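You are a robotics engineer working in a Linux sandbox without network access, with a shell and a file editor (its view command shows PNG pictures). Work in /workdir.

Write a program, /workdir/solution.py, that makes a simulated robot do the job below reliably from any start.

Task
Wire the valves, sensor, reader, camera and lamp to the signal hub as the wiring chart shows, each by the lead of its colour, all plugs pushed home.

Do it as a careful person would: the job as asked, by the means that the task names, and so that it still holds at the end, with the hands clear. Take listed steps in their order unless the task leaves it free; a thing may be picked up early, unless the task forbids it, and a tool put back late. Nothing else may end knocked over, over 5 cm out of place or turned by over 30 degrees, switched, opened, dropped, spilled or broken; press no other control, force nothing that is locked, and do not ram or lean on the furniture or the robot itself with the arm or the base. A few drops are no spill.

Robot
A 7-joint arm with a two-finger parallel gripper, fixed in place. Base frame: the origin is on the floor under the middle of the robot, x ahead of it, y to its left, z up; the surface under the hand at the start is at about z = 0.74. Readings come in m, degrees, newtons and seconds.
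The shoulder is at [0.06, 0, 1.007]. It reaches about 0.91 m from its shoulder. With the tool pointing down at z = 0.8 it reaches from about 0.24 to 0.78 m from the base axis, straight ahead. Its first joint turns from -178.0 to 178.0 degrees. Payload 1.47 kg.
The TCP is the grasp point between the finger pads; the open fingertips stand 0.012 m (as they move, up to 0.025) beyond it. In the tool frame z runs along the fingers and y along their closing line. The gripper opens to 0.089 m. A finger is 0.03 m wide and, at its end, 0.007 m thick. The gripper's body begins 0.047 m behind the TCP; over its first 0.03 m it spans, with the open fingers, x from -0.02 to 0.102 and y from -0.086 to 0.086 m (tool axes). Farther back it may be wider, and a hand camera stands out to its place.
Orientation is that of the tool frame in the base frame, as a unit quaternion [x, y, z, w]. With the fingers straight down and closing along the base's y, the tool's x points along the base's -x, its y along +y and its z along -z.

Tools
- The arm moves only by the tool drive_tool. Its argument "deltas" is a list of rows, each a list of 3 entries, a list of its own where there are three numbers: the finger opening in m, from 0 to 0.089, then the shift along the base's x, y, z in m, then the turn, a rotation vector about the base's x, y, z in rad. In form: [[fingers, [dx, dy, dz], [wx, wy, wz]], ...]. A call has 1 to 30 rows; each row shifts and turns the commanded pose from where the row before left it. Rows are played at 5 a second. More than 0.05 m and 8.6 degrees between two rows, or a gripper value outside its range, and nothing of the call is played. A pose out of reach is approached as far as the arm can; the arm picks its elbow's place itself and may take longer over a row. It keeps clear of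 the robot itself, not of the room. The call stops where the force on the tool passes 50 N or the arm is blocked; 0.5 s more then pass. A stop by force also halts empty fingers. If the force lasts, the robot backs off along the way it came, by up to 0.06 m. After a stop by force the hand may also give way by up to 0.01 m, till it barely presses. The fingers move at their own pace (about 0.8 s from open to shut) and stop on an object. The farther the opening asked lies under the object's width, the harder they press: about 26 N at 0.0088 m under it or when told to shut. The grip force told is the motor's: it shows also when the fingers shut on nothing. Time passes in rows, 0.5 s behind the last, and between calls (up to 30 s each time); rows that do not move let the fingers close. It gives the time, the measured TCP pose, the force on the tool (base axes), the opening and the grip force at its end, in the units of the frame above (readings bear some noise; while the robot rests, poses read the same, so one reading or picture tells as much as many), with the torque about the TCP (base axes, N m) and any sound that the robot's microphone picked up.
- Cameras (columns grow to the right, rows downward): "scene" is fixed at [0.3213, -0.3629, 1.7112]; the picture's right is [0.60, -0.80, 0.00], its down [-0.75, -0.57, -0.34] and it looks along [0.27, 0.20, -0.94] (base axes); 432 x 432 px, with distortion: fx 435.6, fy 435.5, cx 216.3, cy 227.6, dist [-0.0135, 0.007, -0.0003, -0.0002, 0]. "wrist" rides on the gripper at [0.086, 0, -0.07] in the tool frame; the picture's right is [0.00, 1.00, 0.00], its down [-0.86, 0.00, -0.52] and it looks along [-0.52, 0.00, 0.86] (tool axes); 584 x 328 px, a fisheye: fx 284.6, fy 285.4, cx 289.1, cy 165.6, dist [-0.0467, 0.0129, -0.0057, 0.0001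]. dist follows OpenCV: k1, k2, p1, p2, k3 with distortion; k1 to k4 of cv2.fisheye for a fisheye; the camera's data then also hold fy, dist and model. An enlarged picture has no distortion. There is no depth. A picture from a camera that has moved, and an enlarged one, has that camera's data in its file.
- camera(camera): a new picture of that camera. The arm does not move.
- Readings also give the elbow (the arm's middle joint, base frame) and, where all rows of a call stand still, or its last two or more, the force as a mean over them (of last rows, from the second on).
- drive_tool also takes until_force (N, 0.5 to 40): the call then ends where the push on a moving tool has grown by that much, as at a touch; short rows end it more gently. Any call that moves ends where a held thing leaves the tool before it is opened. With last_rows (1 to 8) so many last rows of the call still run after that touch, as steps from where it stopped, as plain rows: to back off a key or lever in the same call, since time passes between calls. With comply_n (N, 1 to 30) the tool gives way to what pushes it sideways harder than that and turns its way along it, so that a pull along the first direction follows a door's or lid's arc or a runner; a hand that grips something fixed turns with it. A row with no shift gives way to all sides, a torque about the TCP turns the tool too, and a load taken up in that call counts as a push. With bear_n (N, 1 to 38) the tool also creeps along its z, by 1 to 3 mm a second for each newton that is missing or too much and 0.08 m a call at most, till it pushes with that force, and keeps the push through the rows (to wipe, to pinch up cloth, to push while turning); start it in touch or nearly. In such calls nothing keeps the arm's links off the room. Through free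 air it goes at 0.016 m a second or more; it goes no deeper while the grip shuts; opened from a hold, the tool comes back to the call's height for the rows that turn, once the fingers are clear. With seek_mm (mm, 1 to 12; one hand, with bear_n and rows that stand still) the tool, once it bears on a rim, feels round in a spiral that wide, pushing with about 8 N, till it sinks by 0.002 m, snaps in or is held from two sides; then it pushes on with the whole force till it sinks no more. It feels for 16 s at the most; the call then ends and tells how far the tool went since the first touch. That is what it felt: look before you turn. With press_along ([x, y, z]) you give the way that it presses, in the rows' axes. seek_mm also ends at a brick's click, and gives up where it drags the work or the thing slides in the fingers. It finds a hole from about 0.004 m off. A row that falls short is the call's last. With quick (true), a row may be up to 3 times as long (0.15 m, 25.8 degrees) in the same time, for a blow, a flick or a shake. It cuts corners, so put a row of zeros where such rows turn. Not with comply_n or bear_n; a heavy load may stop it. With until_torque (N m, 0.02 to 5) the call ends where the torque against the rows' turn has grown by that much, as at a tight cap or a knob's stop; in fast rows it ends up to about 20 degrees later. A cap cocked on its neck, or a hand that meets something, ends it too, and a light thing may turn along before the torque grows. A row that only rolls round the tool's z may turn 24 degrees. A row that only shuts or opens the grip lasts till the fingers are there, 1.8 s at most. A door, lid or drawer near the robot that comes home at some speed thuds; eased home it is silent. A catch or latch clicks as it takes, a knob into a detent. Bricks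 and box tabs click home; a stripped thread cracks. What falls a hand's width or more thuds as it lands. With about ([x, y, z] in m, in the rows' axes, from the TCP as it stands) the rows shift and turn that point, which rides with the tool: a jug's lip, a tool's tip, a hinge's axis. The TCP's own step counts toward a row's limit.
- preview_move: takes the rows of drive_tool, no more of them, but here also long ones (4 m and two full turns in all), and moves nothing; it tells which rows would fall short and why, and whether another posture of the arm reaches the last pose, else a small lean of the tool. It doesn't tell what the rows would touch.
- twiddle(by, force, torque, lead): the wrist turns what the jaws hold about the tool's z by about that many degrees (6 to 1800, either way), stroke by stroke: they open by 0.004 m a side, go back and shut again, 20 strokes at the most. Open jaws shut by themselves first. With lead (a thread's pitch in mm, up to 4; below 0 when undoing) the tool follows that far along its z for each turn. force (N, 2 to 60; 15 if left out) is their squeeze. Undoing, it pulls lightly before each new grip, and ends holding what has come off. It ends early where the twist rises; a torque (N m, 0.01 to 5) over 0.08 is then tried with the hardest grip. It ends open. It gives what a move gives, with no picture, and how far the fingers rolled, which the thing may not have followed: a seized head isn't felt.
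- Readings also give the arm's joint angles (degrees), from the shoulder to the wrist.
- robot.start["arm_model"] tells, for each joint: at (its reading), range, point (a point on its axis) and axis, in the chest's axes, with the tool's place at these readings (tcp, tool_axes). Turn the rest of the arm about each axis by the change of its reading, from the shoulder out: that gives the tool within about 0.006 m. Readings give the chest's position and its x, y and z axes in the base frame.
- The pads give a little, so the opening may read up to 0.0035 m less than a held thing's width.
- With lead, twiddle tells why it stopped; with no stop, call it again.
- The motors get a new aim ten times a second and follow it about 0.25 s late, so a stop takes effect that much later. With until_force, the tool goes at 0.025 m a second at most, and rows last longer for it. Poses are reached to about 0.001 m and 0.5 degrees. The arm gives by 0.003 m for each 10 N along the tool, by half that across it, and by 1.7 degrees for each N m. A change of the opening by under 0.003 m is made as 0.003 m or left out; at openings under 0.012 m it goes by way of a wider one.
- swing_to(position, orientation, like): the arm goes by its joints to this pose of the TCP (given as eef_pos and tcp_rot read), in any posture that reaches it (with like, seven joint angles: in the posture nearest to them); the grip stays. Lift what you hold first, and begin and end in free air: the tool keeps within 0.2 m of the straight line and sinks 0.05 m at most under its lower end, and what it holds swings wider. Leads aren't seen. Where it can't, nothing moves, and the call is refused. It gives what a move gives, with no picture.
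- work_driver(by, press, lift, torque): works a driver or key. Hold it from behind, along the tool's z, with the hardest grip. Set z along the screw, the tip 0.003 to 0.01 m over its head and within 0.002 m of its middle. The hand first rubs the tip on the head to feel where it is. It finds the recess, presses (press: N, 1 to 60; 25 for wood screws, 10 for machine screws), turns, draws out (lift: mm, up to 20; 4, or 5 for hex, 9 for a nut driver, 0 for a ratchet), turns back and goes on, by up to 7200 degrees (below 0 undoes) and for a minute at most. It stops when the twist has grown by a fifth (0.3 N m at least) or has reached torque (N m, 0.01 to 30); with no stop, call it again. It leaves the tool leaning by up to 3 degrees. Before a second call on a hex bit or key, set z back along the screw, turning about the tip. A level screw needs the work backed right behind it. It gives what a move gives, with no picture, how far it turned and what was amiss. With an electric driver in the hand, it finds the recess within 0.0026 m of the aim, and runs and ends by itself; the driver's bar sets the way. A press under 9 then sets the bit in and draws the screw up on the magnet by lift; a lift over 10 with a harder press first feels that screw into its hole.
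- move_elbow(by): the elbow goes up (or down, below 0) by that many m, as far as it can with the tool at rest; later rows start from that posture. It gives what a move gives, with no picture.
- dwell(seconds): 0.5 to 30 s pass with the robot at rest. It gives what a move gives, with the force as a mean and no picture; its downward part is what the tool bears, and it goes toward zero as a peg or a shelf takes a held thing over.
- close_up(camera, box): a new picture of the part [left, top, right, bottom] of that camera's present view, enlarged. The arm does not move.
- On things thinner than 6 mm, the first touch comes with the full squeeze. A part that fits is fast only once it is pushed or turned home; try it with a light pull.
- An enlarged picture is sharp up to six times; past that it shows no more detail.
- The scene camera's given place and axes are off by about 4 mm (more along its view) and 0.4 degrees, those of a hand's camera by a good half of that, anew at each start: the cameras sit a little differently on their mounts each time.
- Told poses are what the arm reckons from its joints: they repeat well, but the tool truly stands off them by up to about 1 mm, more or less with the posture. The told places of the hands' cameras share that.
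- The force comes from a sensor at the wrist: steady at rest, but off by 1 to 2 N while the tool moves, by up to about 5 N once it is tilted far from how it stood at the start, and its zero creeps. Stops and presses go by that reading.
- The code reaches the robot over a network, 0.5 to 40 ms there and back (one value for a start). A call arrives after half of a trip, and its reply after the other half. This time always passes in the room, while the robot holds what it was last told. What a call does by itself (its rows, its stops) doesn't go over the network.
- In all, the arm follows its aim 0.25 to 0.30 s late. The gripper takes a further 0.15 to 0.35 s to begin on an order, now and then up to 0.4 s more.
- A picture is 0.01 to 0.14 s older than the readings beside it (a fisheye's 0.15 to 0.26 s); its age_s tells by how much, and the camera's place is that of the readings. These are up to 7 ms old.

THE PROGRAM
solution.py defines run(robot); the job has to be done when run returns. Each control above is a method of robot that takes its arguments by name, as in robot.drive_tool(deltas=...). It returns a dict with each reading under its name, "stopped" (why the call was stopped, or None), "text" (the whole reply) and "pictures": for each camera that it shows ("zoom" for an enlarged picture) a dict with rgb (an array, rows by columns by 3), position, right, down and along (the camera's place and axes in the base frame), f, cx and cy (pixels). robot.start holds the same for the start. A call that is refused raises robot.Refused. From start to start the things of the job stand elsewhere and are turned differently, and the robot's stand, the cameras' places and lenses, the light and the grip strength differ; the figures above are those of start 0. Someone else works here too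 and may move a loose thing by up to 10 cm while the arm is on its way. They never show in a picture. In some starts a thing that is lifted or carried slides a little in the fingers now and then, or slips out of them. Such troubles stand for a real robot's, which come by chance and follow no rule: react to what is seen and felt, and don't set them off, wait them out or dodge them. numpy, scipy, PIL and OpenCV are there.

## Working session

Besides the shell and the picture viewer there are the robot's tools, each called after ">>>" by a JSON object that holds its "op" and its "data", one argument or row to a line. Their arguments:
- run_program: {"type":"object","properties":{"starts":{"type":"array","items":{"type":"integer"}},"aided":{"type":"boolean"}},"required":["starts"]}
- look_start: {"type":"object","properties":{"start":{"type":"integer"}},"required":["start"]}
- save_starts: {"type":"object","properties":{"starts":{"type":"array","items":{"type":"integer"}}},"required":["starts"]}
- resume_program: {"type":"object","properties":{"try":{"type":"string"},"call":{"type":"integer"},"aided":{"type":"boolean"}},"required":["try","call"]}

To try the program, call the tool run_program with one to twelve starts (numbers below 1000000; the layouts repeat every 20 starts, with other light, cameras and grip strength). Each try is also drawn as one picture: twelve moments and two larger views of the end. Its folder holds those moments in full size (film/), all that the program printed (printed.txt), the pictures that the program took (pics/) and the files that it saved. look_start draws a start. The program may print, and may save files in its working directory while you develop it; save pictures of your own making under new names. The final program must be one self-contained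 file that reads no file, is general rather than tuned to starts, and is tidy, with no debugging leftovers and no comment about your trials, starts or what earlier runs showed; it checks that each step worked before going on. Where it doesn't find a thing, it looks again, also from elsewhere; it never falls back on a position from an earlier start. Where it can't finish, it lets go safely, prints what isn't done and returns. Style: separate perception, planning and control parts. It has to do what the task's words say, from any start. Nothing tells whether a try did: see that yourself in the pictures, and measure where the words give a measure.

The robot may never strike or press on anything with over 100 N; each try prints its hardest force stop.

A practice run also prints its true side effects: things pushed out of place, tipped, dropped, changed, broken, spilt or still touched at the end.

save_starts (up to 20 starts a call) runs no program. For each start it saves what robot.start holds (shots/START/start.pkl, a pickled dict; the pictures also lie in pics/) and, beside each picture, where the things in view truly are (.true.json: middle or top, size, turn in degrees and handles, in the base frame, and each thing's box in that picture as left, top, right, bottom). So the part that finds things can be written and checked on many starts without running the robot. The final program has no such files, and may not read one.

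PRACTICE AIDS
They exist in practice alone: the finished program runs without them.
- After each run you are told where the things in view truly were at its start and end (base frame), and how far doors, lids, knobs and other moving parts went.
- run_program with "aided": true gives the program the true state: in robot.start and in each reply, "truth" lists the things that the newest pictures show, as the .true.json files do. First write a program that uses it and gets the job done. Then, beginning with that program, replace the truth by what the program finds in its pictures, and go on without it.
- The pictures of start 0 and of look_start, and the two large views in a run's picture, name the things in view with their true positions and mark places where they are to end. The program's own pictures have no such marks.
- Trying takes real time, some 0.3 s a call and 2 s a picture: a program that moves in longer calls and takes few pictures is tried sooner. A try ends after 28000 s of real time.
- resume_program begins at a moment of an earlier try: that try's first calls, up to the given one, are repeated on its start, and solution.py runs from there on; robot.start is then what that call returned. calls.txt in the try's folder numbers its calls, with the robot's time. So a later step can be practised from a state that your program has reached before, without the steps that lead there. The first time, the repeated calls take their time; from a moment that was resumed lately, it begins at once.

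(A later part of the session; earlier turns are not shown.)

```bash
cd /workdir/dev; python over.py 019_start113 019_start107 019_start111 | cut -c1-190 | awk '/=====/{n=0} {n++; if(n<48)print}'; sed -n 60,72p /tmp/mem.log
```

```text
===== 019_start113
 ~ ~ ~ SCAN AUDIT
#30 126s bluD* [648,259 y31] t0.10 TOW(604,395 y48)
#46 196s bluH1* [688,209 y17] hang-yellow1.0 hang-black0.2 t0.10 TOW(649,346 y35) back
#67 278s yelD [668,92 y-15] g0.34 t0.10 IN ~ <snap> 0.0/9
#96 378s bluD* [609,382 y44] t0.10 TOW(604,407 y46)
#112 426s yelH3 [654,39 y-32] g0.17 t0.10 IN <snap> 0.1/9
#138 514s purH6 [621,-137 y-6] g0.37 t0.10 IN <snap> -0.1/10
#165 605s purD [617,-193 y-22] g0.39 t0.10 IN <snap> -0.1/10
#192 696s blaD [608,-64 y-14] g0.34 t0.10 IN <snap> -0.4/10
#219 793s blaH4 ~ [623,-5 y33] g0.17 t0.10 IN <snap> -0.9/9
#248 895s greH5 [638,-266 y-14] g0.17 t0.10 IN <snap> -0.3/9
#275 980s greD ~ [620,-316 y-54] g0.34 t0.10 IN <snap> ~ -0.5/10
#306 1136s redH2 [593,281 y31] hang-red1.0 hang-blue1.0 g- t2.03 TOW(604,255 y27) back
#323 1214s redH2 [605,257 y26] hang-blue1.0 g1.92 t0.24 TOW(604,232 y23)
#341 1279s bluH1* [627,336 y55] t0.10 TOW(619,361 y58)
#357 1339s redH2 [597,262 y30] hang-blue1.0 g1.34 t0.23 IN <snap> -0.2/9
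#386 1480s redD* [556,262 y69] hang-blue1.0 t1.69 !there is no room to move red plug aside.
#394 1505s redD* [556,261 y69] hang-blue1.0 t1.85 !there is no room to move red plug aside.
#402 1529s redD* [556,261 y69] hang-blue1.0 t1.85 !there is no room to move red plug aside.
#410 1557s bluH1 [578,275 y86] hang-red1.0 g- t0.39 UNPLUG:redH2(649,110 y7) <pop>
#427 1636s redH2* [652,110 y8] t0.10 TOW(664,71 y2)
#443 1687s bluH1 [577,273 y85] hang-red1.0 hang-blue0.3 g- t0.31 TOW(604,278 y82) back
#460 1772s bluH1 [602,278 y79] g0.18 t0.10 IN <snap> -0.1/9
#488 1903s bluD [537,276 y85] hang-red1.0 hang-black0.1 g- t- !blue plug cannot be taken as it lies.
#496 1927s bluD [537,276 y85] hang-red1.0 g- t- !blue plug cannot be taken as it lies.
#504 1952s bluD [537,276 y85] hang-red1.0 g- t- !blue plug cannot be taken as it lies.
#512 1980s redH2 [662,83 y7] hang-blue1.0 g0.20 t0.12 IN <snap> -0.2/9 AUDIT -0.6/10 0.0/10 -0.8/9 -0.1/10 -0.1/9 -1.0/9 0.1/10 -0.2/10 0.0/10 0.0/9 1.4/0 ~ 0.0/0 1.7/0 0.0/0
#569 2160s redD ~ [560,255 y58] hang-blue1.0 g- t1.86 UNPLUG:bluH1(649,105 y-0) <pop>
#588 2254s bluH1 !blue plug is not where it seemed to be. !blue plug cannot be taken as it lies. SCAN AUDIT
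#600 2289s bluH1 !blue plug is not where it seemed to be. !blue plug cannot be taken as it lies. SCAN AUDIT
#612 2319s bluH1 !blue plug is not where it seemed to be. !blue plug cannot be taken as it lies. SCAN AUDIT
#624 2354s bluH1 [656,99,754 y-14] g0.13 t0.10 IN ~ !fingers did not shut on blue plug alone.
#640 2414s bluD ~ [539,264 y86] hang-red1.0 g- t- UNPLUG:redH2(589,-4 y-12) <pop>
#659 2510s bluD [544,262 y75] hang-red1.0 g- t- !blue plug cannot be taken as it lies.
#667 2536s bluH1 ~ [637,90,748 y-16] g0.20 t0.12 IN !fingers did not shut on blue plug alone.
#683 2590s bluD ~ [544,262 y75] hang-red1.0 g- t- !blue plug cannot be taken as it lies.
#693 2627s bluH1 ~ !blue plug is not where it seemed to be. !blue plug cannot be taken as it lies. SCAN AUDIT
#707 2672s bluD ~ [544,262 y75] hang-red1.0 g- t- !blue plug cannot be taken as it lies.
#717 2714s redH2 ~ [589,-7 y-27] g0.17 t0.10 IN <snap> 0.0/10
#746 2857s redD ~ [562,240 y52] hang-blue1.0 g- t1.63 TOW(634,255 y46) !fingers did not shut on red plug alone.
#762 2922s redD [556,248 y60] hang-blue1.0 g- t2.13 TOW(619,263 y54) back
#779 3003s redD [624,269 y54] g0.34 t0.10 IN <snap> ~ -0.4/10 AUDIT ~ -0.5/10 0.0/10 -0.8/9 0.0/10 -0.1/9 -1.0/9 0.0/9 -0.2/10 -2.8/0 0.0/0 0.2/9 1.4/0 ~ 0.0/0 -0.2/9
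#840 3259s bluD ~ [581,268 y69] hang-red1.0 g1.84 t1.60 UNPLUG:redD(604,302 y-0) ~ <pop>
Traceback (most recent call last):
SystemError: time limit
===== 019_start107
 ~ ~ ~ SCAN AUDIT
#31 146s bluD* [613,141 y12] t0.10 TOW(635,238 y23)
#47 201s bluH1* [646,96 y19] t0.10 TOW(650,199 y31)
#63 256s redD* ~ [614,10 y-36] t0.10 TOW(650,104 y-23)
#81 328s redH2* [594,-39 y-32] t0.10 TOW(635,60 y-17)
#97 385s greD* ~ !green plug is not where it seemed to be.
#107 417s greD* [652,-449 y-27] t0.10 TOW(619,-495 y-34)
#123 478s greH5* [672,-402 y-23] t0.10 TOW(649,-456 y-31) !a pose is out of reach. !a pose is out of reach. !a pose is out of reach. !a pose is out of reach. !a pose is out of reach. !a pose
Not done: the red plug into the red lead's device, the red plug into hub 2, the blue plug into the blue lead's device, the blue plug into hub 1, the yellow plug into the yellow lead's device
END 844 s real
===== 019_start111
 ~ ~ ~ SCAN AUDIT
#30 156s greD* [632,-287 y1] t0.10 TOW(636,-317 y-2)
#46 205s greH5* [631,-235 y1] t0.10 TOW(651,-273 y-3)
#62 254s bluD* [590,307 y35] t0.10 TOW(546,396 y48)
#78 307s bluH1* [628,275 y33] t0.10 TOW(591,352 y44)
#94 363s redD* ~ [677,173 y-11] t0.10 TOW(651,262 y0)
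#112 437s redH2* [674,120 y-17] t0.10 TOW(651,218 y-4)
#130 515s purD ~ [674,-175 y11] hang-purple0.1 g0.57 t0.10 IN <snap> 0.3/10
#159 612s purH6 [663,-124 y12] hang-purple0.2 g0.61 t0.10 IN <snap> 0.2/10
#189 702s blaD [620,-62 y4] g0.34 t0.10 IN <snap> -0.1/10
#222 806s blaH4 [616,-4 y37] g0.17 t0.10 IN <snap> 0.1/10
#251 902s greH5 [651,-273 y-3] g0.18 t0.11 IN <snap> 0.0/9
#282 997s greD ~ [629,-303 y-48] g0.42 t0.13 IN ~ <snap> -0.3/10
#318 1158s yelD [631,84 y2] g0.34 t0.10 IN <snap> 0.3/8
#348 1267s yelH3 ~ [636,28 y-31] g0.18 t0.10 IN <snap> 0.2/9
#383 1388s redD [653,265 y13] g0.34 t0.10 IN <snap> -0.1/9
#418 1505s bluH1* ~ [598,381 y55] t0.10 TOW(606,364 y52)
#436 1574s redH2 [711,216 y1] hang-red0.4 hang-yellow1.0 hang-black0.2 g2.05 t0.26 UNPLUG:yelD(651,148 y-5) <pop>
#453 1639s yelD [655,162 y29] g0.34 t0.10 IN <snap> 0.2/9
#483 1740s redH2 [711,216 y1] hang-red0.2 hang-yellow1.0 hang-black0.4 g2.37 t0.27 TOW(666,216 y1) back
#500 1804s redH2 ~ [690,201 y-12] hang-yellow1.0 hang-black0.7 g0.74 t0.32 IN back <snap> -0.1/10
#534 1954s bluH1 ~ [592,341 y72] g0.17 t0.10 IN <snap> 0.1/9
#569 2112s bluD [532,313 y80] g0.34 t0.10 IN seek <snap> -0.1/10 AUDIT -0.4/10 0.5/10 0.2/10 0.3/10 0.1/9 0.1/10 0.5/9 0.2/8 0.2/9 0.7/9 0.0/10 ~ 0.0/9
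All plugs are home.
END 2361 s real
Mem:            3984        1610        2064          13         557        2373
18:07:24
  RSS %CPU CMD
Mem:            3984        1759        1909          13         565        2225
18:08:24
  RSS %CPU CMD
Mem:            3984        1787        1889          13         556        2197
```

```bash
cd /workdir/dev && python over.py 019_start102 019_start112 019_start105 019_start116 019_start115 019_start108 | sed -E 's/^#([0-9]+) [0-9]+s/#\1/; s/ IN <snap>//; s/AUDIT.*//' | cut -c1-150
```

```text
===== 019_start102
 ~ ~ ~ !chart's rows and devices' sockets do not tally. ~ ~ SCAN 
#53 bluD* ~ [660,315,752 y29] t0.10 TOW(634,443 y44)
#71 bluH1* [686,267,753 y16] hang-yellow0.4 t0.10 TOW(649,394 y33)
#87 redD* [583,219,748 y-8] t0.10 TOW(619,314 y4)
#103 redH2* [576,164,748 y-19] t0.10 TOW(619,265 y-5)
#120 greD* [667,-252,748 y1] t0.10 TOW(649,-264 y0) ~
#138 greH5* [663,-198,748 y1] t0.10 TOW(649,-225 y-2)
#154 purH6 [628,-87,748 y-5] g0.28 t0.10 0.2/10
#184 purD [625,-143,748 y-19] g0.34 t0.10 0.1/10
#214 blaD [610,-12,748 y-4] g0.34 t0.10 seek -0.8/9
#243 blaH4 [617,46,748 y37] hang-black0.2 g0.38 t0.10 -0.4/9
#272 greH5 [647,-228,748 y-3] g0.19 t0.10 -0.1/9
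#302 greD ~ [636,-256,751 y-46] g0.21 t0.10 -0.4/10 ~
#334 yelD [670,159,748 y6] g0.34 t0.10 -2.4/9
#364 yelH3 [675,103,748 y-13] g0.17 t0.10 -3.2/5 0.4/10
#396 redD [619,311,748 y3] g0.34 t0.10 -0.2/9
#422 redH2 [639,240,748 y-32] hang-yellow0.3 g0.17 t0.10 -3.5/5 0.6/10
#454 bluH1 [651,393,752 y36] g0.13 t0.10 -3.5/4 0.4/10
#483 bluD ~ [618,417,748 y77] g0.34 t0.10 ~ -3.9/9 
All plugs are home.
END 1999 s real
===== 019_start112
 ~ ~ ~ SCAN 
#31 greD* [589,-310,746 y1] t0.10 TOW(604,-416 y-12)
#47 greH5* [579,-254,746 y13] t0.10 TOW(604,-372 y-2)
#63 bluD* ~ [675,191,746 y-6] t0.10 TOW(649,285 y6)
#81 bluH1* [670,140,746 y-6] t0.10 TOW(649,241 y7)
#97 redD* [616,79,749 y7] t0.10 TOW(619,166 y18)
#113 redH2* [625,27,746 y1] t0.10 TOW(634,122 y13)
#129 purD ~ [675,-270,746 y8] hang-purple0.4 g1.04 t0.10 TOW(649,-260 y10)
#147 purD [650,-260,746 y11] hang-purple0.1 g0.82 t0.18 0.1/10
#173 purH6 [663,-218,746 y14] hang-purple0.4 g0.83 t0.10 0.2/10
#200 blaD [661,-155,746 y2] g0.35 t0.10 -0.6/9
#227 blaH4 [659,-99,746 y26] g0.18 t0.10 -0.3/10
#254 greH5 [605,-373,746 y-5] g0.17 t0.10 -0.1/9
#281 greD [587,-394,746 y-54] g0.34 t0.10 -0.5/10
#314 yelD [673,-8,746 y3] g0.34 t0.10 0.0/9
#341 yelH3 [677,-63,746 y-17] g0.17 t0.10 0.2/9
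#368 redD [621,167,746 y18] g0.34 t0.10 -0.2/10
#395 redH2 ~ [655,103,746 y-24] g0.17 t0.10 -0.2/10
#423 bluH1 [650,243,746 y12] g0.17 t0.10 0.0/9
#450 bluD ~ [622,242,746 y57] g0.34 t0.10 -0.1/10 
All plugs are home.
END 1807 s real
===== 019_start105
 ~ ~ ~ SCAN 
#31 blaH4* [664,-72 y13] hang-blue0.2 t0.10 TOW(634,-58 y16)
#47 blaD* [676,-122 y10] t0.10 TOW(649,-97 y14)
#63 greD* [613,-339 y18] t0.10 TOW(634,-366 y14)
#79 greH5* [596,-290 y18] t0.10 TOW(619,-317 y14)
#95 bluD* [670,266 y7] t0.10 TOW(649,336 y17)
#111 bluH1* [677,215 y7] t0.10 TOW(649,292 y18)
#127 redD* ~ [652,119 y-18] t0.10 TOW(649,212 y-6)
#145 redH2* [636,69 y-18] t0.10 TOW(649,168 y-5)
#161 purD [588,-211 y-8] g0.60 t0.10 IN ~ <snap> 0.1/10
#190 purH6 [598,-140 y53] g0.17 t0.10 0.1/10
#217 blaD [650,-96 y16] g0.35 t0.11 -0.4/10
#246 blaH4 [647,-48 y42] g0.19 t0.11 -0.4/10
#274 greH5 [619,-316 y15] g0.19 t0.11 -0.3/9
#301 greD [612,-333 y-42] g0.36 t0.11 -0.5/10
#328 yelD [667,28 y-4] g0.34 t0.10 0.0/8
#358 yelH3 ~ [663,-26 y-24] g0.17 t0.10 0.2/8
#391 redD [650,215 y4] g0.34 t0.10 -0.2/8
#417 redH2 [664,160 y-18] g0.17 t0.10 0.1/10
#443 bluH1 [651,293 y20] g0.17 t0.10 0.1/10
#469 bluD ~ [621,291 y56] g0.34 t0.10 -0.2/9 
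All plugs are home.
END 1870 s real
===== 019_start116
 ~ ~ ~ SCAN 
#32 bluD* ~ [570,120 y-20] t0.10 TOW(635,229 y-4)
#50 bluH1* [552,70 y-21] t0.20 TOW(620,185 y-4)
#66 redD* [653,22 y-23] t0.10 TOW(650,111 y-11)
#82 redH2* [630,-24 y-25] t0.10 TOW(650,67 y-12)
#98 greD* ~ [583,-422 y34] t0.10 TOW(590,-456 y30)
#116 greH5* [553,-379 y35] t0.10 TOW(575,-412 y29)
#132 purH6 [612,-290 y-7] hang-purple0.2 g0.58 t0.10 0.2/10
#158 purD [607,-347 y-26] g0.47 t0.10 0.2/10
#184 blaD [661,-213 y16] hang-purple0.2 g0.41 t0.12 -0.8/9
#211 blaH4 [646,-161 y29] g0.17 t0.10 -0.4/9
#237 greH5 [576,-413 y27] g0.18 t0.10 -0.2/8
#268 greD [575,-427 y-55] g0.36 t0.11 -0.6/10
#295 yelD [678,-72 y-1] g0.34 t0.10 0.0/8
#323 yelH3 [677,-128 y-21] g0.17 t0.10 0.2/9
#349 redD [651,114 y-3] g0.34 t0.10 -0.2/9
#377 redH2 ~ [666,55 y-26] g0.17 t0.10 -0.1/9
#406 bluH1 [621,185 y-5] g0.17 t0.10 0.0/9
#434 bluD ~ [599,182 y60] g0.34 t0.10 -0.6/9 
All plugs are home.
END 1786 s real
===== 019_start115
 ~ ~ ~ SCAN 
#33 greD* [604,-439 y-11] t0.10 TOW(590,-466 y-15)
#49 greH5* [614,-388 y-11] t0.10 TOW(605,-422 y-16)
#65 bluD* [615,173 y3] t0.10 TOW(620,234 y10)
#81 bluH1* [618,121 y2] t0.10 TOW(635,190 y11)
#97 redD* [651,44 y28] t0.10 TOW(635,120 y38)
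#113 redH2* [675,-0 y34] t0.10 TOW(650,81 y44)
#129 purH6 [610,-284 y-2] g0.37 t0.10 -0.1/10
#156 purD [611,-344 y-25] g0.48 t0.10 0.1/10
#182 blaD [618,-212 y-19] g0.34 t0.10 -0.6/9
#213 blaH4 [638,-154 y37] g0.17 t0.10 -0.6/10
#243 greH5 [604,-424 y-18] g0.18 t0.10 -0.3/9
#271 greD ~ [577,-451 y-61] g0.35 t0.10 IN ~ <snap> -0.4/10
#303 yelD [666,-59 y-10] g0.34 t0.10 0.0/9
#334 yelH3 [664,-122 y-25] g0.17 t0.10 0.2/9
#364 redD [634,117 y39] g0.34 t0.10 -0.3/9
#396 redH2 [695,5 y1] hang-yellow1.0 hang-black0.6 g0.62 t0.29 IN back <snap> -0.1/8
#424 bluH1 [635,188 y11] g0.17 t0.10 -0.1/10
#451 bluD [599,189 y61] g0.37 t0.11 -0.1/10 
All plugs are home.
END 1825 s real
===== 019_start108
 ~ ~ ~ SCAN 
#31 blaD* [652,-124,746 y1] t0.10 TOW(649,-113 y2)
#47 greD* [662,-329,746 y-4] t0.10 TOW(649,-366 y-9)
#63 greH5* [662,-275,746 y2] t0.10 TOW(649,-322 y-4)
#81 bluD* [614,239,746 y17] t0.10 TOW(618,340 y29)
#97 bluH1* [635,192,746 y24] t0.10 TOW(648,296 y35)
#113 redD* ~ [611,98,746 y-38] hang-red0.8 t0.23 TOW(648,206 y-22)
#131 redH2* [600,75,746 y-27] t0.10 TOW(633,167 y-14)
#147 yelD [614,43,746 y13] g0.34 t0.10 -0.5/9
#174 yelH3 [629,-15,746 y-31] g0.17 t0.10 -0.3/9
#201 purD ~ [669,-216,746 y4] hang-purple0.1 g0.54 t0.10 0.2/10
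#233 purH6 [667,-161,746 y21] hang-purple0.2 g0.64 t0.10 0.0/10
#260 blaD [649,-112,746 y3] g0.52 t0.19 -1.0/9
#286 blaH4 [651,-69,746 y22] g0.17 t0.10 -1.2/8
#314 greH5 [650,-323,746 y-7] g0.17 t0.10 0.1/8
#340 greD [639,-356,746 y-48] g0.35 t0.11 -0.5/9
#367 redD ~ [650,209,746 y-13] g0.34 t0.10 -0.3/8
#396 redH2 [662,157,746 y-8] g0.17 t0.10 0.0/9
#422 bluH1 ~ [645,296,746 y54] hang-red1.0 g0.23 t0.11 -0.1/8
#451 bluD [601,323,746 y67] g0.34 t0.10 -0.3/9 
All plugs are home.
END 1913 s real
```

```bash
cd /workdir/dev && cat part.sh; ./part.sh 019_start107 121 141 230 | cut -c1-260; grep -n "calibrate\|Setback\|find_hub" ../runs/019_start119/printed.txt ../runs/019_start102/printed.txt | sed -E 's/\[PlugKind.*cpu/cpu/; s/\[\[pic[^]]*\]/[pics/' | cut -c1-400
```

```text
#!/bin/bash
# part.sh run from to [width]
awk -v a=$2 -v b=$3 '/^    #[0-9]+ /{n=substr($1,2)+0} n>=a && n<=b' /workdir/runs/$1/printed.txt | sed -e 's/, \[0.00[0-9]0, 0.00[0-9]*, 0.00[0-9]*, [0-9.]*, [0-9.]*, [0-9.]*\].* = / = /' -e 's/ cpu[0-9.]*$//' -e 's/ p-\?0.0 r-\?0.0//g' -e 's/ j\[[^]]*\]//' -e 's/drive_tool //' -e 's/ [0-9.]*s t=[0-9.]*//' -e 's/^    //' -e "s/{} //" | cut -c1-${4:-200}
#121 5 (606.7,-486.6,832.2 y-34.4 p-7.0 r0.2) F[ 0.2 -0.1  0. ] o23.1 
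  STATE 121 [('red', '00'), ('blue', '00'), ('yellow', '00'), ('black', '00'), ('green', '00'), ('purple', '00')]
> advance [3] [471s]
  PLAN yel red blu bla pur gre  | greD(620,-496,-34)@-340+0 greH5(670,-403,-24)@-250-44 purD(666,-333,-0)@-187-64 purH6(675,-291,-0)@-145-62 blaD(657,-227,6)@-82+0 blaH4(654,-175,6)@-30+0 yelH3(678,-140,6)@5+0 yelD(671,-89,6)@56+0
> look_down [[ 0.67  -0.403  0.747]] [471s]
#122 6 (643.0,-392.9,923.7 y-31.8 p-5.1 r-0.1) F[-0.05  0.41  0.1 ] o30.0 
#123 camera 0 2.0s TRUE (657,-394,747 y-23 t90) (606,-485,747 y-41 t90)
  find_plugs green [[0.9618, (671.4,-403.6,747.5 y-24.0)], [0.9320, (616.7,-497.8,747.5 y-42.0)]]
  look_down = TableMap
  PLAN yel red blu bla pur gre  | greD(617,-498,-42)@-341+0 greH5(671,-404,-24)@-251-44 purD(665,-334,-0)@-188-63 purH6(673,-291,-0)@-145-62 blaD(657,-227,6)@-82+0 blaH4(654,-175,6)@-30+0 yelH3(678,-140,6)@5+0 yelD(671,-89,6)@56+0
> make_way [green@(671.4,-403.6,747.5 y-24.0)->H5, TableMap] [478s]
> inspect [green@(671.4,-403.6,747.5 y-24.0)->H5] [478s]
#124 5 (630.6,-284.4,885.6 y-24.1 p-12.1 r0.0) F[-0.43  0.31  0.23] o30.0 
#125 close_up 0 {'box': [114, 74, 256, 216]} 1.8s TRUE (657,-394,747 y-23 t90) (606,-485,747 y-41 t90)
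#126 5 (650.3,-395.4,915.3 y-31.3 p-1.2 r-0.0) F[-0.38  0.3   0.5 ] o30.0 
#127 close_up 0 {'box': [214, 21, 362, 169]} 1.6s TRUE (657,-394,747 y-23 t90) (606,-485,747 y-41 t90)
#128 4 (652.9,-394.9,891.2 y-28.9 p-4.1 r0.3) F[-0.4  0.  -0.2] o30.0 out of reach, approached as far as the arm can: row 1 (row 1: joint 4, 7 at its end (1 is at the shoulder); short by 0.012 m and 2.0 degrees)
#129 2 (653.1,-394.8,891.7 y-28.9 p-4.1 r0.3) F[ 0.15 -0.02  0.12] o30.0 
#130 close_up 0 {'box': [202, 11, 368, 177]} 1.6s TRUE (657,-394,747 y-23 t90) (606,-485,747 y-41 t90)
  find_plugs green [[0.9841, (671.4,-402.5,747.5 y-24.0)]]
  fit_lying_plug[[pic127, pic125, pic130], (671.4,-402.5,747.5 y-24.0), green, Rail] = [(672.2,-402.8,747.5 y-23.5), 0.9333]
  inspect = green@(672.2,-402.8,747.5 y-23.5)
  plan_tow[green@(672.2,-402.8,747.5 y-23.5)] = Grip((663.1,-398.8,769.2 y-23.5 p-14.0 r0.0) o27.0 t15.0 c0.10)
> tow [green@(672.2,-402.8,747.5 y-23.5), Grip((663.1,-398.8,769.2 y-23.5 p-14.0 r0.0) o27.0 t15.0 c0.10), TableMap] [493s]
  plan_spot[green@(672.2,-402.8,747.5 y-23.5)->H5, [red@(650.3,103.7,747.5 y-18.0)->D, red@(635.0,60.9,747.5 y-17.7)->H2, blue@(629.0,232.7,747.5 y30.0 = (649.8,-456.0,747.5 y-31.2)
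#131 14 (650.2,-395.9,894.4 y-28.9 p-4.1 r0.3) F[0.1 0.1 0.1] o30.0 out of reach, approached as far as the arm can: row 1 (row 1: joint 4, 7 at its end (1 is at the shoulder); short by 0.021 m and 0.0 degrees)
Setback: a pose is out of reach.
  STATE 131 [('red', '00'), ('blue', '00'), ('yellow', '00'), ('black', '00'), ('green', '00'), ('purple', '00')]
> advance [3] [499s]
  PLAN yel red blu bla pur gre  | greD(617,-498,-42)@-341+0 greH5(672,-403,-24)@-250-45 purD(666,-333,-0)@-186-64 purH6(673,-291,-0)@-145-62 blaD(657,-227,6)@-82+0 blaH4(654,-175,6)@-30+0 yelH3(678,-140,6)@5+0 yelD(671,-89,6)@56+0
> look_down [[ 0.672 -0.403  0.747]] [500s]
#132 14 (647.6,-396.8,897.8 y-28.9 p-3.6 r0.3) F[-0.1  0.3  0.2] o30.0 out of reach, approached as far as the arm can: row 1 (row 1: joint 4, 7 at its end (1 is at the shoulder); short by 0.02 m and 0.0 degrees)
Setback: a pose is out of reach.
  STATE 132 [('red', '00'), ('blue', '00'), ('yellow', '00'), ('black', '00'), ('green', '00'), ('purple', '00')]
> advance [3] [501s]
  PLAN yel red blu bla pur gre  | greD(617,-498,-42)@-341+0 greH5(672,-403,-24)@-250-45 purD(666,-333,-0)@-186-64 purH6(673,-291,-0)@-145-62 blaD(657,-227,6)@-82+0 blaH4(654,-175,6)@-30+0 yelH3(678,-140,6)@5+0 yelD(671,-89,6)@56+0
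> look_down [[ 0.672 -0.403  0.747]] [501s]
#133 14 (645.0,-398.0,899.4 y-28.9 p-3.6 r0.3) F[-0.2  0.2  0.2] o30.0 out of reach, approached as far as the arm can: row 1 (row 1: joint 4, 7 at its end (1 is at the shoulder); short by 0.02 m and 0.0 degrees)
Setback: a pose is out of reach.
  STATE 133 [('red', '00'), ('blue', '00'), ('yellow', '00'), ('black', '00'), ('green', '00'), ('purple', '00')]
> advance [3] [502s]
  PLAN yel red blu bla pur gre  | greD(617,-498,-42)@-341+0 greH5(672,-403,-24)@-250-45 purD(666,-333,-0)@-186-64 purH6(673,-291,-0)@-145-62 blaD(657,-227,6)@-82+0 blaH4(654,-175,6)@-30+0 yelH3(678,-140,6)@5+0 yelD(671,-89,6)@56+0
> look_down [[ 0.672 -0.403  0.747]] [503s]
#134 14 (644.0,-398.5,901.6 y-28.9 p-3.1 r0.2) F[-0.3 -0.1  0.2] o30.0 out of reach, approached as far as the arm can: row 1 (row 1: joint 4, 7 at its end (1 is at the shoulder); short by 0.02 m and 0.0 degrees)
Setback: a pose is out of reach.
  STATE 134 [('red', '00'), ('blue', '00'), ('yellow', '00'), ('black', '00'), ('green', '00'), ('purple', '00')]
> advance [3] [504s]
  PLAN yel red blu bla pur gre  | greD(617,-498,-42)@-341+0 greH5(672,-403,-24)@-250-45 purD(666,-333,-0)@-186-64 purH6(673,-291,-0)@-145-62 blaD(657,-227,6)@-82+0 blaH4(654,-175,6)@-30+0 yelH3(678,-140,6)@5+0 yelD(671,-89,6)@56+0
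> look_down [[ 0.672 -0.403  0.747]] [504s]
#135 14 (641.8,-398.4,903.0 y-28.9 p-3.1 r0.2) F[0.  0.  0.2] o30.0 out of reach, approached as far as the arm can: row 1 (row 1: joint 4, 7 at its end (1 is at the shoulder); short by 0.02 m and 0.0 degrees)
Setback: a pose is out of reach.
  STATE 135 [('red', '00'), ('blue', '00'), ('yellow', '00'), ('black', '00'), ('green', '00'), ('purple', '00')]
> advance [3] [505s]
  PLAN yel red blu bla pur gre  | greD(617,-498,-42)@-341+0 greH5(672,-403,-24)@-250-45 purD(666,-333,-0)@-186-64 purH6(673,-291,-0)@-145-62 blaD(657,-227,6)@-82+0 blaH4(654,-175,6)@-30+0 yelH3(678,-140,6)@5+0 yelD(671,-89,6)@56+0
> look_down [[ 0.672 -0.403  0.747]] [505s]
#136 14 (640.5,-399.3,903.6 y-28.9 p-3.1 r0.2) F[ 0.1 -0.2  0. ] o30.0 out of reach, approached as far as the arm can: row 1 (row 1: joint 4, 7 at its end (1 is at the shoulder); short by 0.02 m and 0.0 degrees)
Setback: a pose is out of reach.
  STATE 136 [('red', '00'), ('blue', '00'), ('yellow', '00'), ('black', '00'), ('green', '00'), ('purple', '00')]
> advance [3] [507s]
  PLAN yel red blu bla pur gre  | greD(617,-498,-42)@-341+0 greH5(672,-403,-24)@-250-45 purD(666,-333,-0)@-186-64 purH6(673,-291,-0)@-145-62 blaD(657,-227,6)@-82+0 blaH4(654,-175,6)@-30+0 yelH3(678,-140,6)@5+0 yelD(671,-89,6)@56+0
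> look_down [[ 0.672 -0.403  0.747]] [507s]
#137 14 (638.6,-400.0,905.6 y-28.7 p-2.6 r0.2) F[ 0.1 -0.3  0. ] o30.0 out of reach, approached as far as the arm can: row 1 (row 1: joint 4, 7 at its end (1 is at the shoulder); short by 0.02 m and 0.0 degrees)
Setback: a pose is out of reach.
  STATE 137 [('red', '00'), ('blue', '00'), ('yellow', '00'), ('black', '00'), ('green', '00'), ('purple', '00')]
> advance [3] [509s]
  PLAN yel red blu bla pur gre  | greD(617,-498,-42)@-341+0 greH5(672,-403,-24)@-250-45 purD(666,-333,-0)@-186-64 purH6(673,-291,-0)@-145-62 blaD(657,-227,6)@-82+0 blaH4(654,-175,6)@-30+0 yelH3(678,-140,6)@5+0 yelD(671,-89,6)@56+0
> look_down [[ 0.672 -0.403  0.747]] [509s]
#138 14 (637.0,-400.3,906.7 y-28.7 p-2.6 r0.2) F[ 0.1 -0.2  0.1] o30.0 out of reach, approached as far as the arm can: row 1 (row 1: joint 4, 7 at its end (1 is at the shoulder); short by 0.019 m and 0.0 degrees)
Setback: a pose is out of reach.
  STATE 138 [('red', '00'), ('blue', '00'), ('yellow', '00'), ('black', '00'), ('green', '00'), ('purple', '00')]
> advance [3] [510s]
  PLAN yel red blu bla pur gre  | greD(617,-498,-42)@-341+0 greH5(672,-403,-24)@-250-45 purD(666,-333,-0)@-186-64 purH6(673,-291,-0)@-145-62 blaD(657,-227,6)@-82+0 blaH4(654,-175,6)@-30+0 yelH3(678,-140,6)@5+0 yelD(671,-89,6)@56+0
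> look_down [[ 0.672 -0.403  0.747]] [510s]
#139 14 (635.7,-401.0,907.3 y-28.7 p-2.6 r0.2) F[0.1 0.1 0. ] o30.0 out of reach, approached as far as the arm can: row 1 (row 1: joint 4, 7 at its end (1 is at the shoulder); short by 0.019 m and 0.0 degrees)
Setback: a pose is out of reach.
  STATE 139 [('red', '00'), ('blue', '00'), ('yellow', '00'), ('black', '00'), ('green', '00'), ('purple', '00')]
> advance [3] [511s]
  PLAN yel red blu bla pur gre  | greD(617,-498,-42)@-341+0 greH5(672,-403,-24)@-250-45 purD(666,-333,-0)@-186-64 purH6(673,-291,-0)@-145-62 blaD(657,-227,6)@-82+0 blaH4(654,-175,6)@-30+0 yelH3(678,-140,6)@5+0 yelD(671,-89,6)@56+0
> look_down [[ 0.672 -0.403  0.747]] [512s]
#140 14 (633.2,-402.0,908.8 y-28.8 p-2.1 r0.7) F[0.1 0.3 0.2] o30.0 out of reach, approached as far as the arm can: row 1 (row 1: joint 4, 7 at its end (1 is at the shoulder); short by 0.019 m and 0.0 degrees)
Setback: a pose is out of reach.
  STATE 140 [('red', '00'), ('blue', '00'), ('yellow', '00'), ('black', '00'), ('green', '00'), ('purple', '00')]
> advance [3] [513s]
  PLAN yel red blu bla pur gre  | greD(617,-498,-42)@-341+0 greH5(672,-403,-24)@-250-45 purD(666,-333,-0)@-186-64 purH6(673,-291,-0)@-145-62 blaD(657,-227,6)@-82+0 blaH4(654,-175,6)@-30+0 yelH3(678,-140,6)@5+0 yelD(671,-89,6)@56+0
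> look_down [[ 0.672 -0.403  0.747]] [513s]
#141 14 (631.9,-402.8,909.4 y-28.8 p-2.1 r0.7) F[ 0.1 -0.2 -0.3] o30.0 out of reach, approached as far as the arm can: row 1 (row 1: joint 4, 7 at its end (1 is at the shoulder); short by 0.019 m and 0.0 degrees)
Setback: a pose is out of reach.
  STATE 141 [('red', '00'), ('blue', '00'), ('yellow', '00'), ('black', '00'), ('green', '00'), ('purple', '00')]
> advance [3] [514s]
  PLAN yel red blu bla pur gre  | greD(617,-498,-42)@-341+0 greH5(672,-403,-24)@-250-45 purD(666,-333,-0)@-186-64 purH6(673,-291,-0)@-145-62 blaD(657,-227,6)@-82+0 blaH4(654,-175,6)@-30+0 yelH3(678,-140,6)@5+0 yelD(671,-89,6)@56+0
> look_down [[ 0.672 -0.403  0.747]] [514s]
../runs/019_start119/printed.txt:5:  find_hub[pic4] = (704.2,4.0,780.0 y-1.1 p0.0 r0.0) cpu0.6
../runs/019_start119/printed.txt:26:  calibrate[pics, (704.2,4.0,780.0 y-1.1 p0.0 r0.0), [ 0.1   0.06  0.02 -0.02 -0.06 -0.1 ]] = [[-0.002 -0.001 -0.006 -0.009  0.003  0.005], (706.0,4.0,782.1 y0.2 p0.0 r0.0), [ 0.099  0.059  0.019 -0.021 -0.06  -0.1  ], cpu2.5
../runs/019_start119/printed.txt:27:  calibrate[pics, (706.0,3.5,782.1 y0.2 p0.0 r0.0), [0.0998, 0.0599, 0.0199, -0.0200, -0.0599, -0.0997 ..13]] = [[-0.001 -0.001 -0.006 -0.009  0.     0.004], (706.0,3.5,781.8 y0.2 p0.0 r0.0), [ 0.1    0.06   0.02  -0.019 -0.059 -0.099 -0.169  0.322  0.295  0.252  0.178 -0.237 -0.305], cpu2.6
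../runs/019_start119/printed.txt:29:Setback: the chart's rows and the devices' sockets do not tally.
../runs/019_start119/printed.txt:32:  find_hub[pic26] = (704.3,4.8,780.0 y-1.0 p0.0 r0.0) cpu0.5
../runs/019_start119/printed.txt:53:  calibrate[pics, (704.3,4.8,780.0 y-1.0 p0.0 r0.0), [ 0.1   0.06  0.02 -0.02 -0.06 -0.1 ]] = [[-0.001 -0.001 -0.001 -0.008 -0.001  0.007], (706.5,4.8,781.5 y-0.1 p0.0 r0.0), [ 0.098  0.059  0.019 -0.02  -0.059 -0.099], cpu2.0
../runs/019_start119/printed.txt:54:  calibrate[pics, (706.5,4.4,781.5 y-0.1 p0.0 r0.0), [0.0985, 0.0590, 0.0196, -0.0198, -0.0591, -0.0983 ..12]] = [[-0.001 -0.001 -0.002 -0.008 -0.001  0.006], (706.5,4.4,781.7 y-0.0 p0.0 r0.0), [ 0.099  0.059  0.02  -0.02  -0.059 -0.098 -0.167  0.292  0.249  0.175 -0.238 -0.306], cpu3.3
../runs/019_start119/printed.txt:56:Setback: the chart's rows and the devices' sockets do not tally.
../runs/019_start119/printed.txt:59:  find_hub[pic48] = (703.8,3.9,780.0 y-1.5 p0.0 r0.0) cpu0.5
../runs/019_start119/printed.txt:80:  calibrate[pics, (703.8,3.9,780.0 y-1.5 p0.0 r0.0), [ 0.1   0.06  0.02 -0.02 -0.06 -0.1 ]] = [[-0.001 -0.002 -0.002 -0.01  -0.005  0.008], (706.3,3.9,781.9 y-0.2 p0.0 r0.0), [ 0.097  0.058  0.019 -0.021 -0.06  -0.1  ], cpu2.7
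../runs/019_start119/printed.txt:81:  calibrate[pics, (706.3,2.8,781.9 y-0.2 p0.0 r0.0), [0.0986, 0.0591, 0.0197, -0.0198, -0.0591, -0.0985 ..12]] = [[-0.    -0.002 -0.002 -0.01  -0.006  0.006], (706.2,2.8,781.9 y-0.1 p0.0 r0.0), [ 0.099  0.059  0.02  -0.02  -0.059 -0.098  0.176  0.292  0.249 -0.167 -0.237 -0.305], cpu3.3
../runs/019_start119/printed.txt:83:Setback: the chart's rows and the devices' sockets do not tally.
../runs/019_start119/printed.txt:86:  find_hub[pic70] = (703.9,5.4,780.0 y-0.9 p0.0 r0.0) cpu0.5
../runs/019_start119/printed.txt:107:  calibrate[pics, (703.9,5.4,780.0 y-0.9 p0.0 r0.0), [ 0.1   0.06  0.02 -0.02 -0.06 -0.1 ]] = [[-0.001 -0.006  0.    -0.008 -0.001  0.009], (705.9,5.3,776.2 y-0.3 p0.0 r0.0), [ 0.098  0.059  0.019 -0.02  -0.059 -0.098], cpu1.9
../runs/019_start119/printed.txt:108:  calibrate[pics, (705.9,5.2,776.2 y-0.3 p0.0 r0.0), [0.0983, 0.0589, 0.0195, -0.0198, -0.0589, -0.0980 ..12]] = [[-0.    -0.007  0.001 -0.008 -0.003  0.009], (705.9,5.2,775.8 y-0.4 p0.0 r0.0), [ 0.098  0.059  0.019 -0.02  -0.059 -0.098  0.292  0.249  0.175 -0.166 -0.232 -0.305], cpu3.3
../runs/019_start119/printed.txt:110:Setback: the chart's rows and the devices' sockets do not tally.
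../runs/019_start102/printed.txt:5:  find_hub[pic4] = (704.3,53.9,780.0 y-2.0 p0.0 r0.0) cpu0.5
../runs/019_start102/printed.txt:27:  calibrate[pics, (704.3,53.9,780.0 y-2.0 p0.0 r0.0), [ 0.1   0.06  0.02 -0.02 -0.06 -0.1 ]] = [[-0.003  0.    -0.001 -0.005  0.001 -0.   ], (710.5,53.7,780.4 y0.0 p0.0 r0.0), [ 0.099  0.059  0.019 -0.021 -0.061 -0.101], cpu2.0
../runs/019_start102/printed.txt:28:  calibrate[pics, (710.5,52.5,780.4 y0.0 p0.0 r0.0), [0.1003, 0.0602, 0.0200, -0.0201, -0.0601, -0.1002 ..13]] = [[-0.003  0.    -0.002 -0.006 -0.     0.001], (710.5,52.5,780.3 y-0.1 p0.0 r0.0), [ 0.1    0.06   0.02  -0.021 -0.061 -0.101 -0.171  0.323  0.297  0.253  0.178 -0.24  -0.308], cpu2.1
../runs/019_start102/printed.txt:30:Setback: the chart's rows and the devices' sockets do not tally.
../runs/019_start102/printed.txt:33:  find_hub[pic27] = (704.0,53.9,780.0 y-1.7 p0.0 r0.0) cpu0.4
../runs/019_start102/printed.txt:54:  calibrate[pics, (704.0,53.9,780.0 y-1.7 p0.0 r0.0), [ 0.1   0.06  0.02 -0.02 -0.06 -0.1 ]] = [[-0.003  0.    -0.002 -0.005  0.001  0.001], (709.2,53.7,781.4 y-0.0 p0.0 r0.0), [ 0.099  0.059  0.019 -0.021 -0.061 -0.101], cpu2.1
../runs/019_start102/printed.txt:55:  calibrate[pics, (709.2,52.5,781.4 y-0.0 p0.0 r0.0), [0.1003, 0.0601, 0.0200, -0.0202, -0.0601, -0.1001 ..12]] = [[-0.002  0.    -0.002 -0.005 -0.     0.   ], (709.1,52.5,781.4 y-0.0 p0.0 r0.0), [ 0.1    0.06   0.02  -0.02  -0.06  -0.1   -0.17   0.297  0.253  0.178 -0.239 -0.307], cpu2.8
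```

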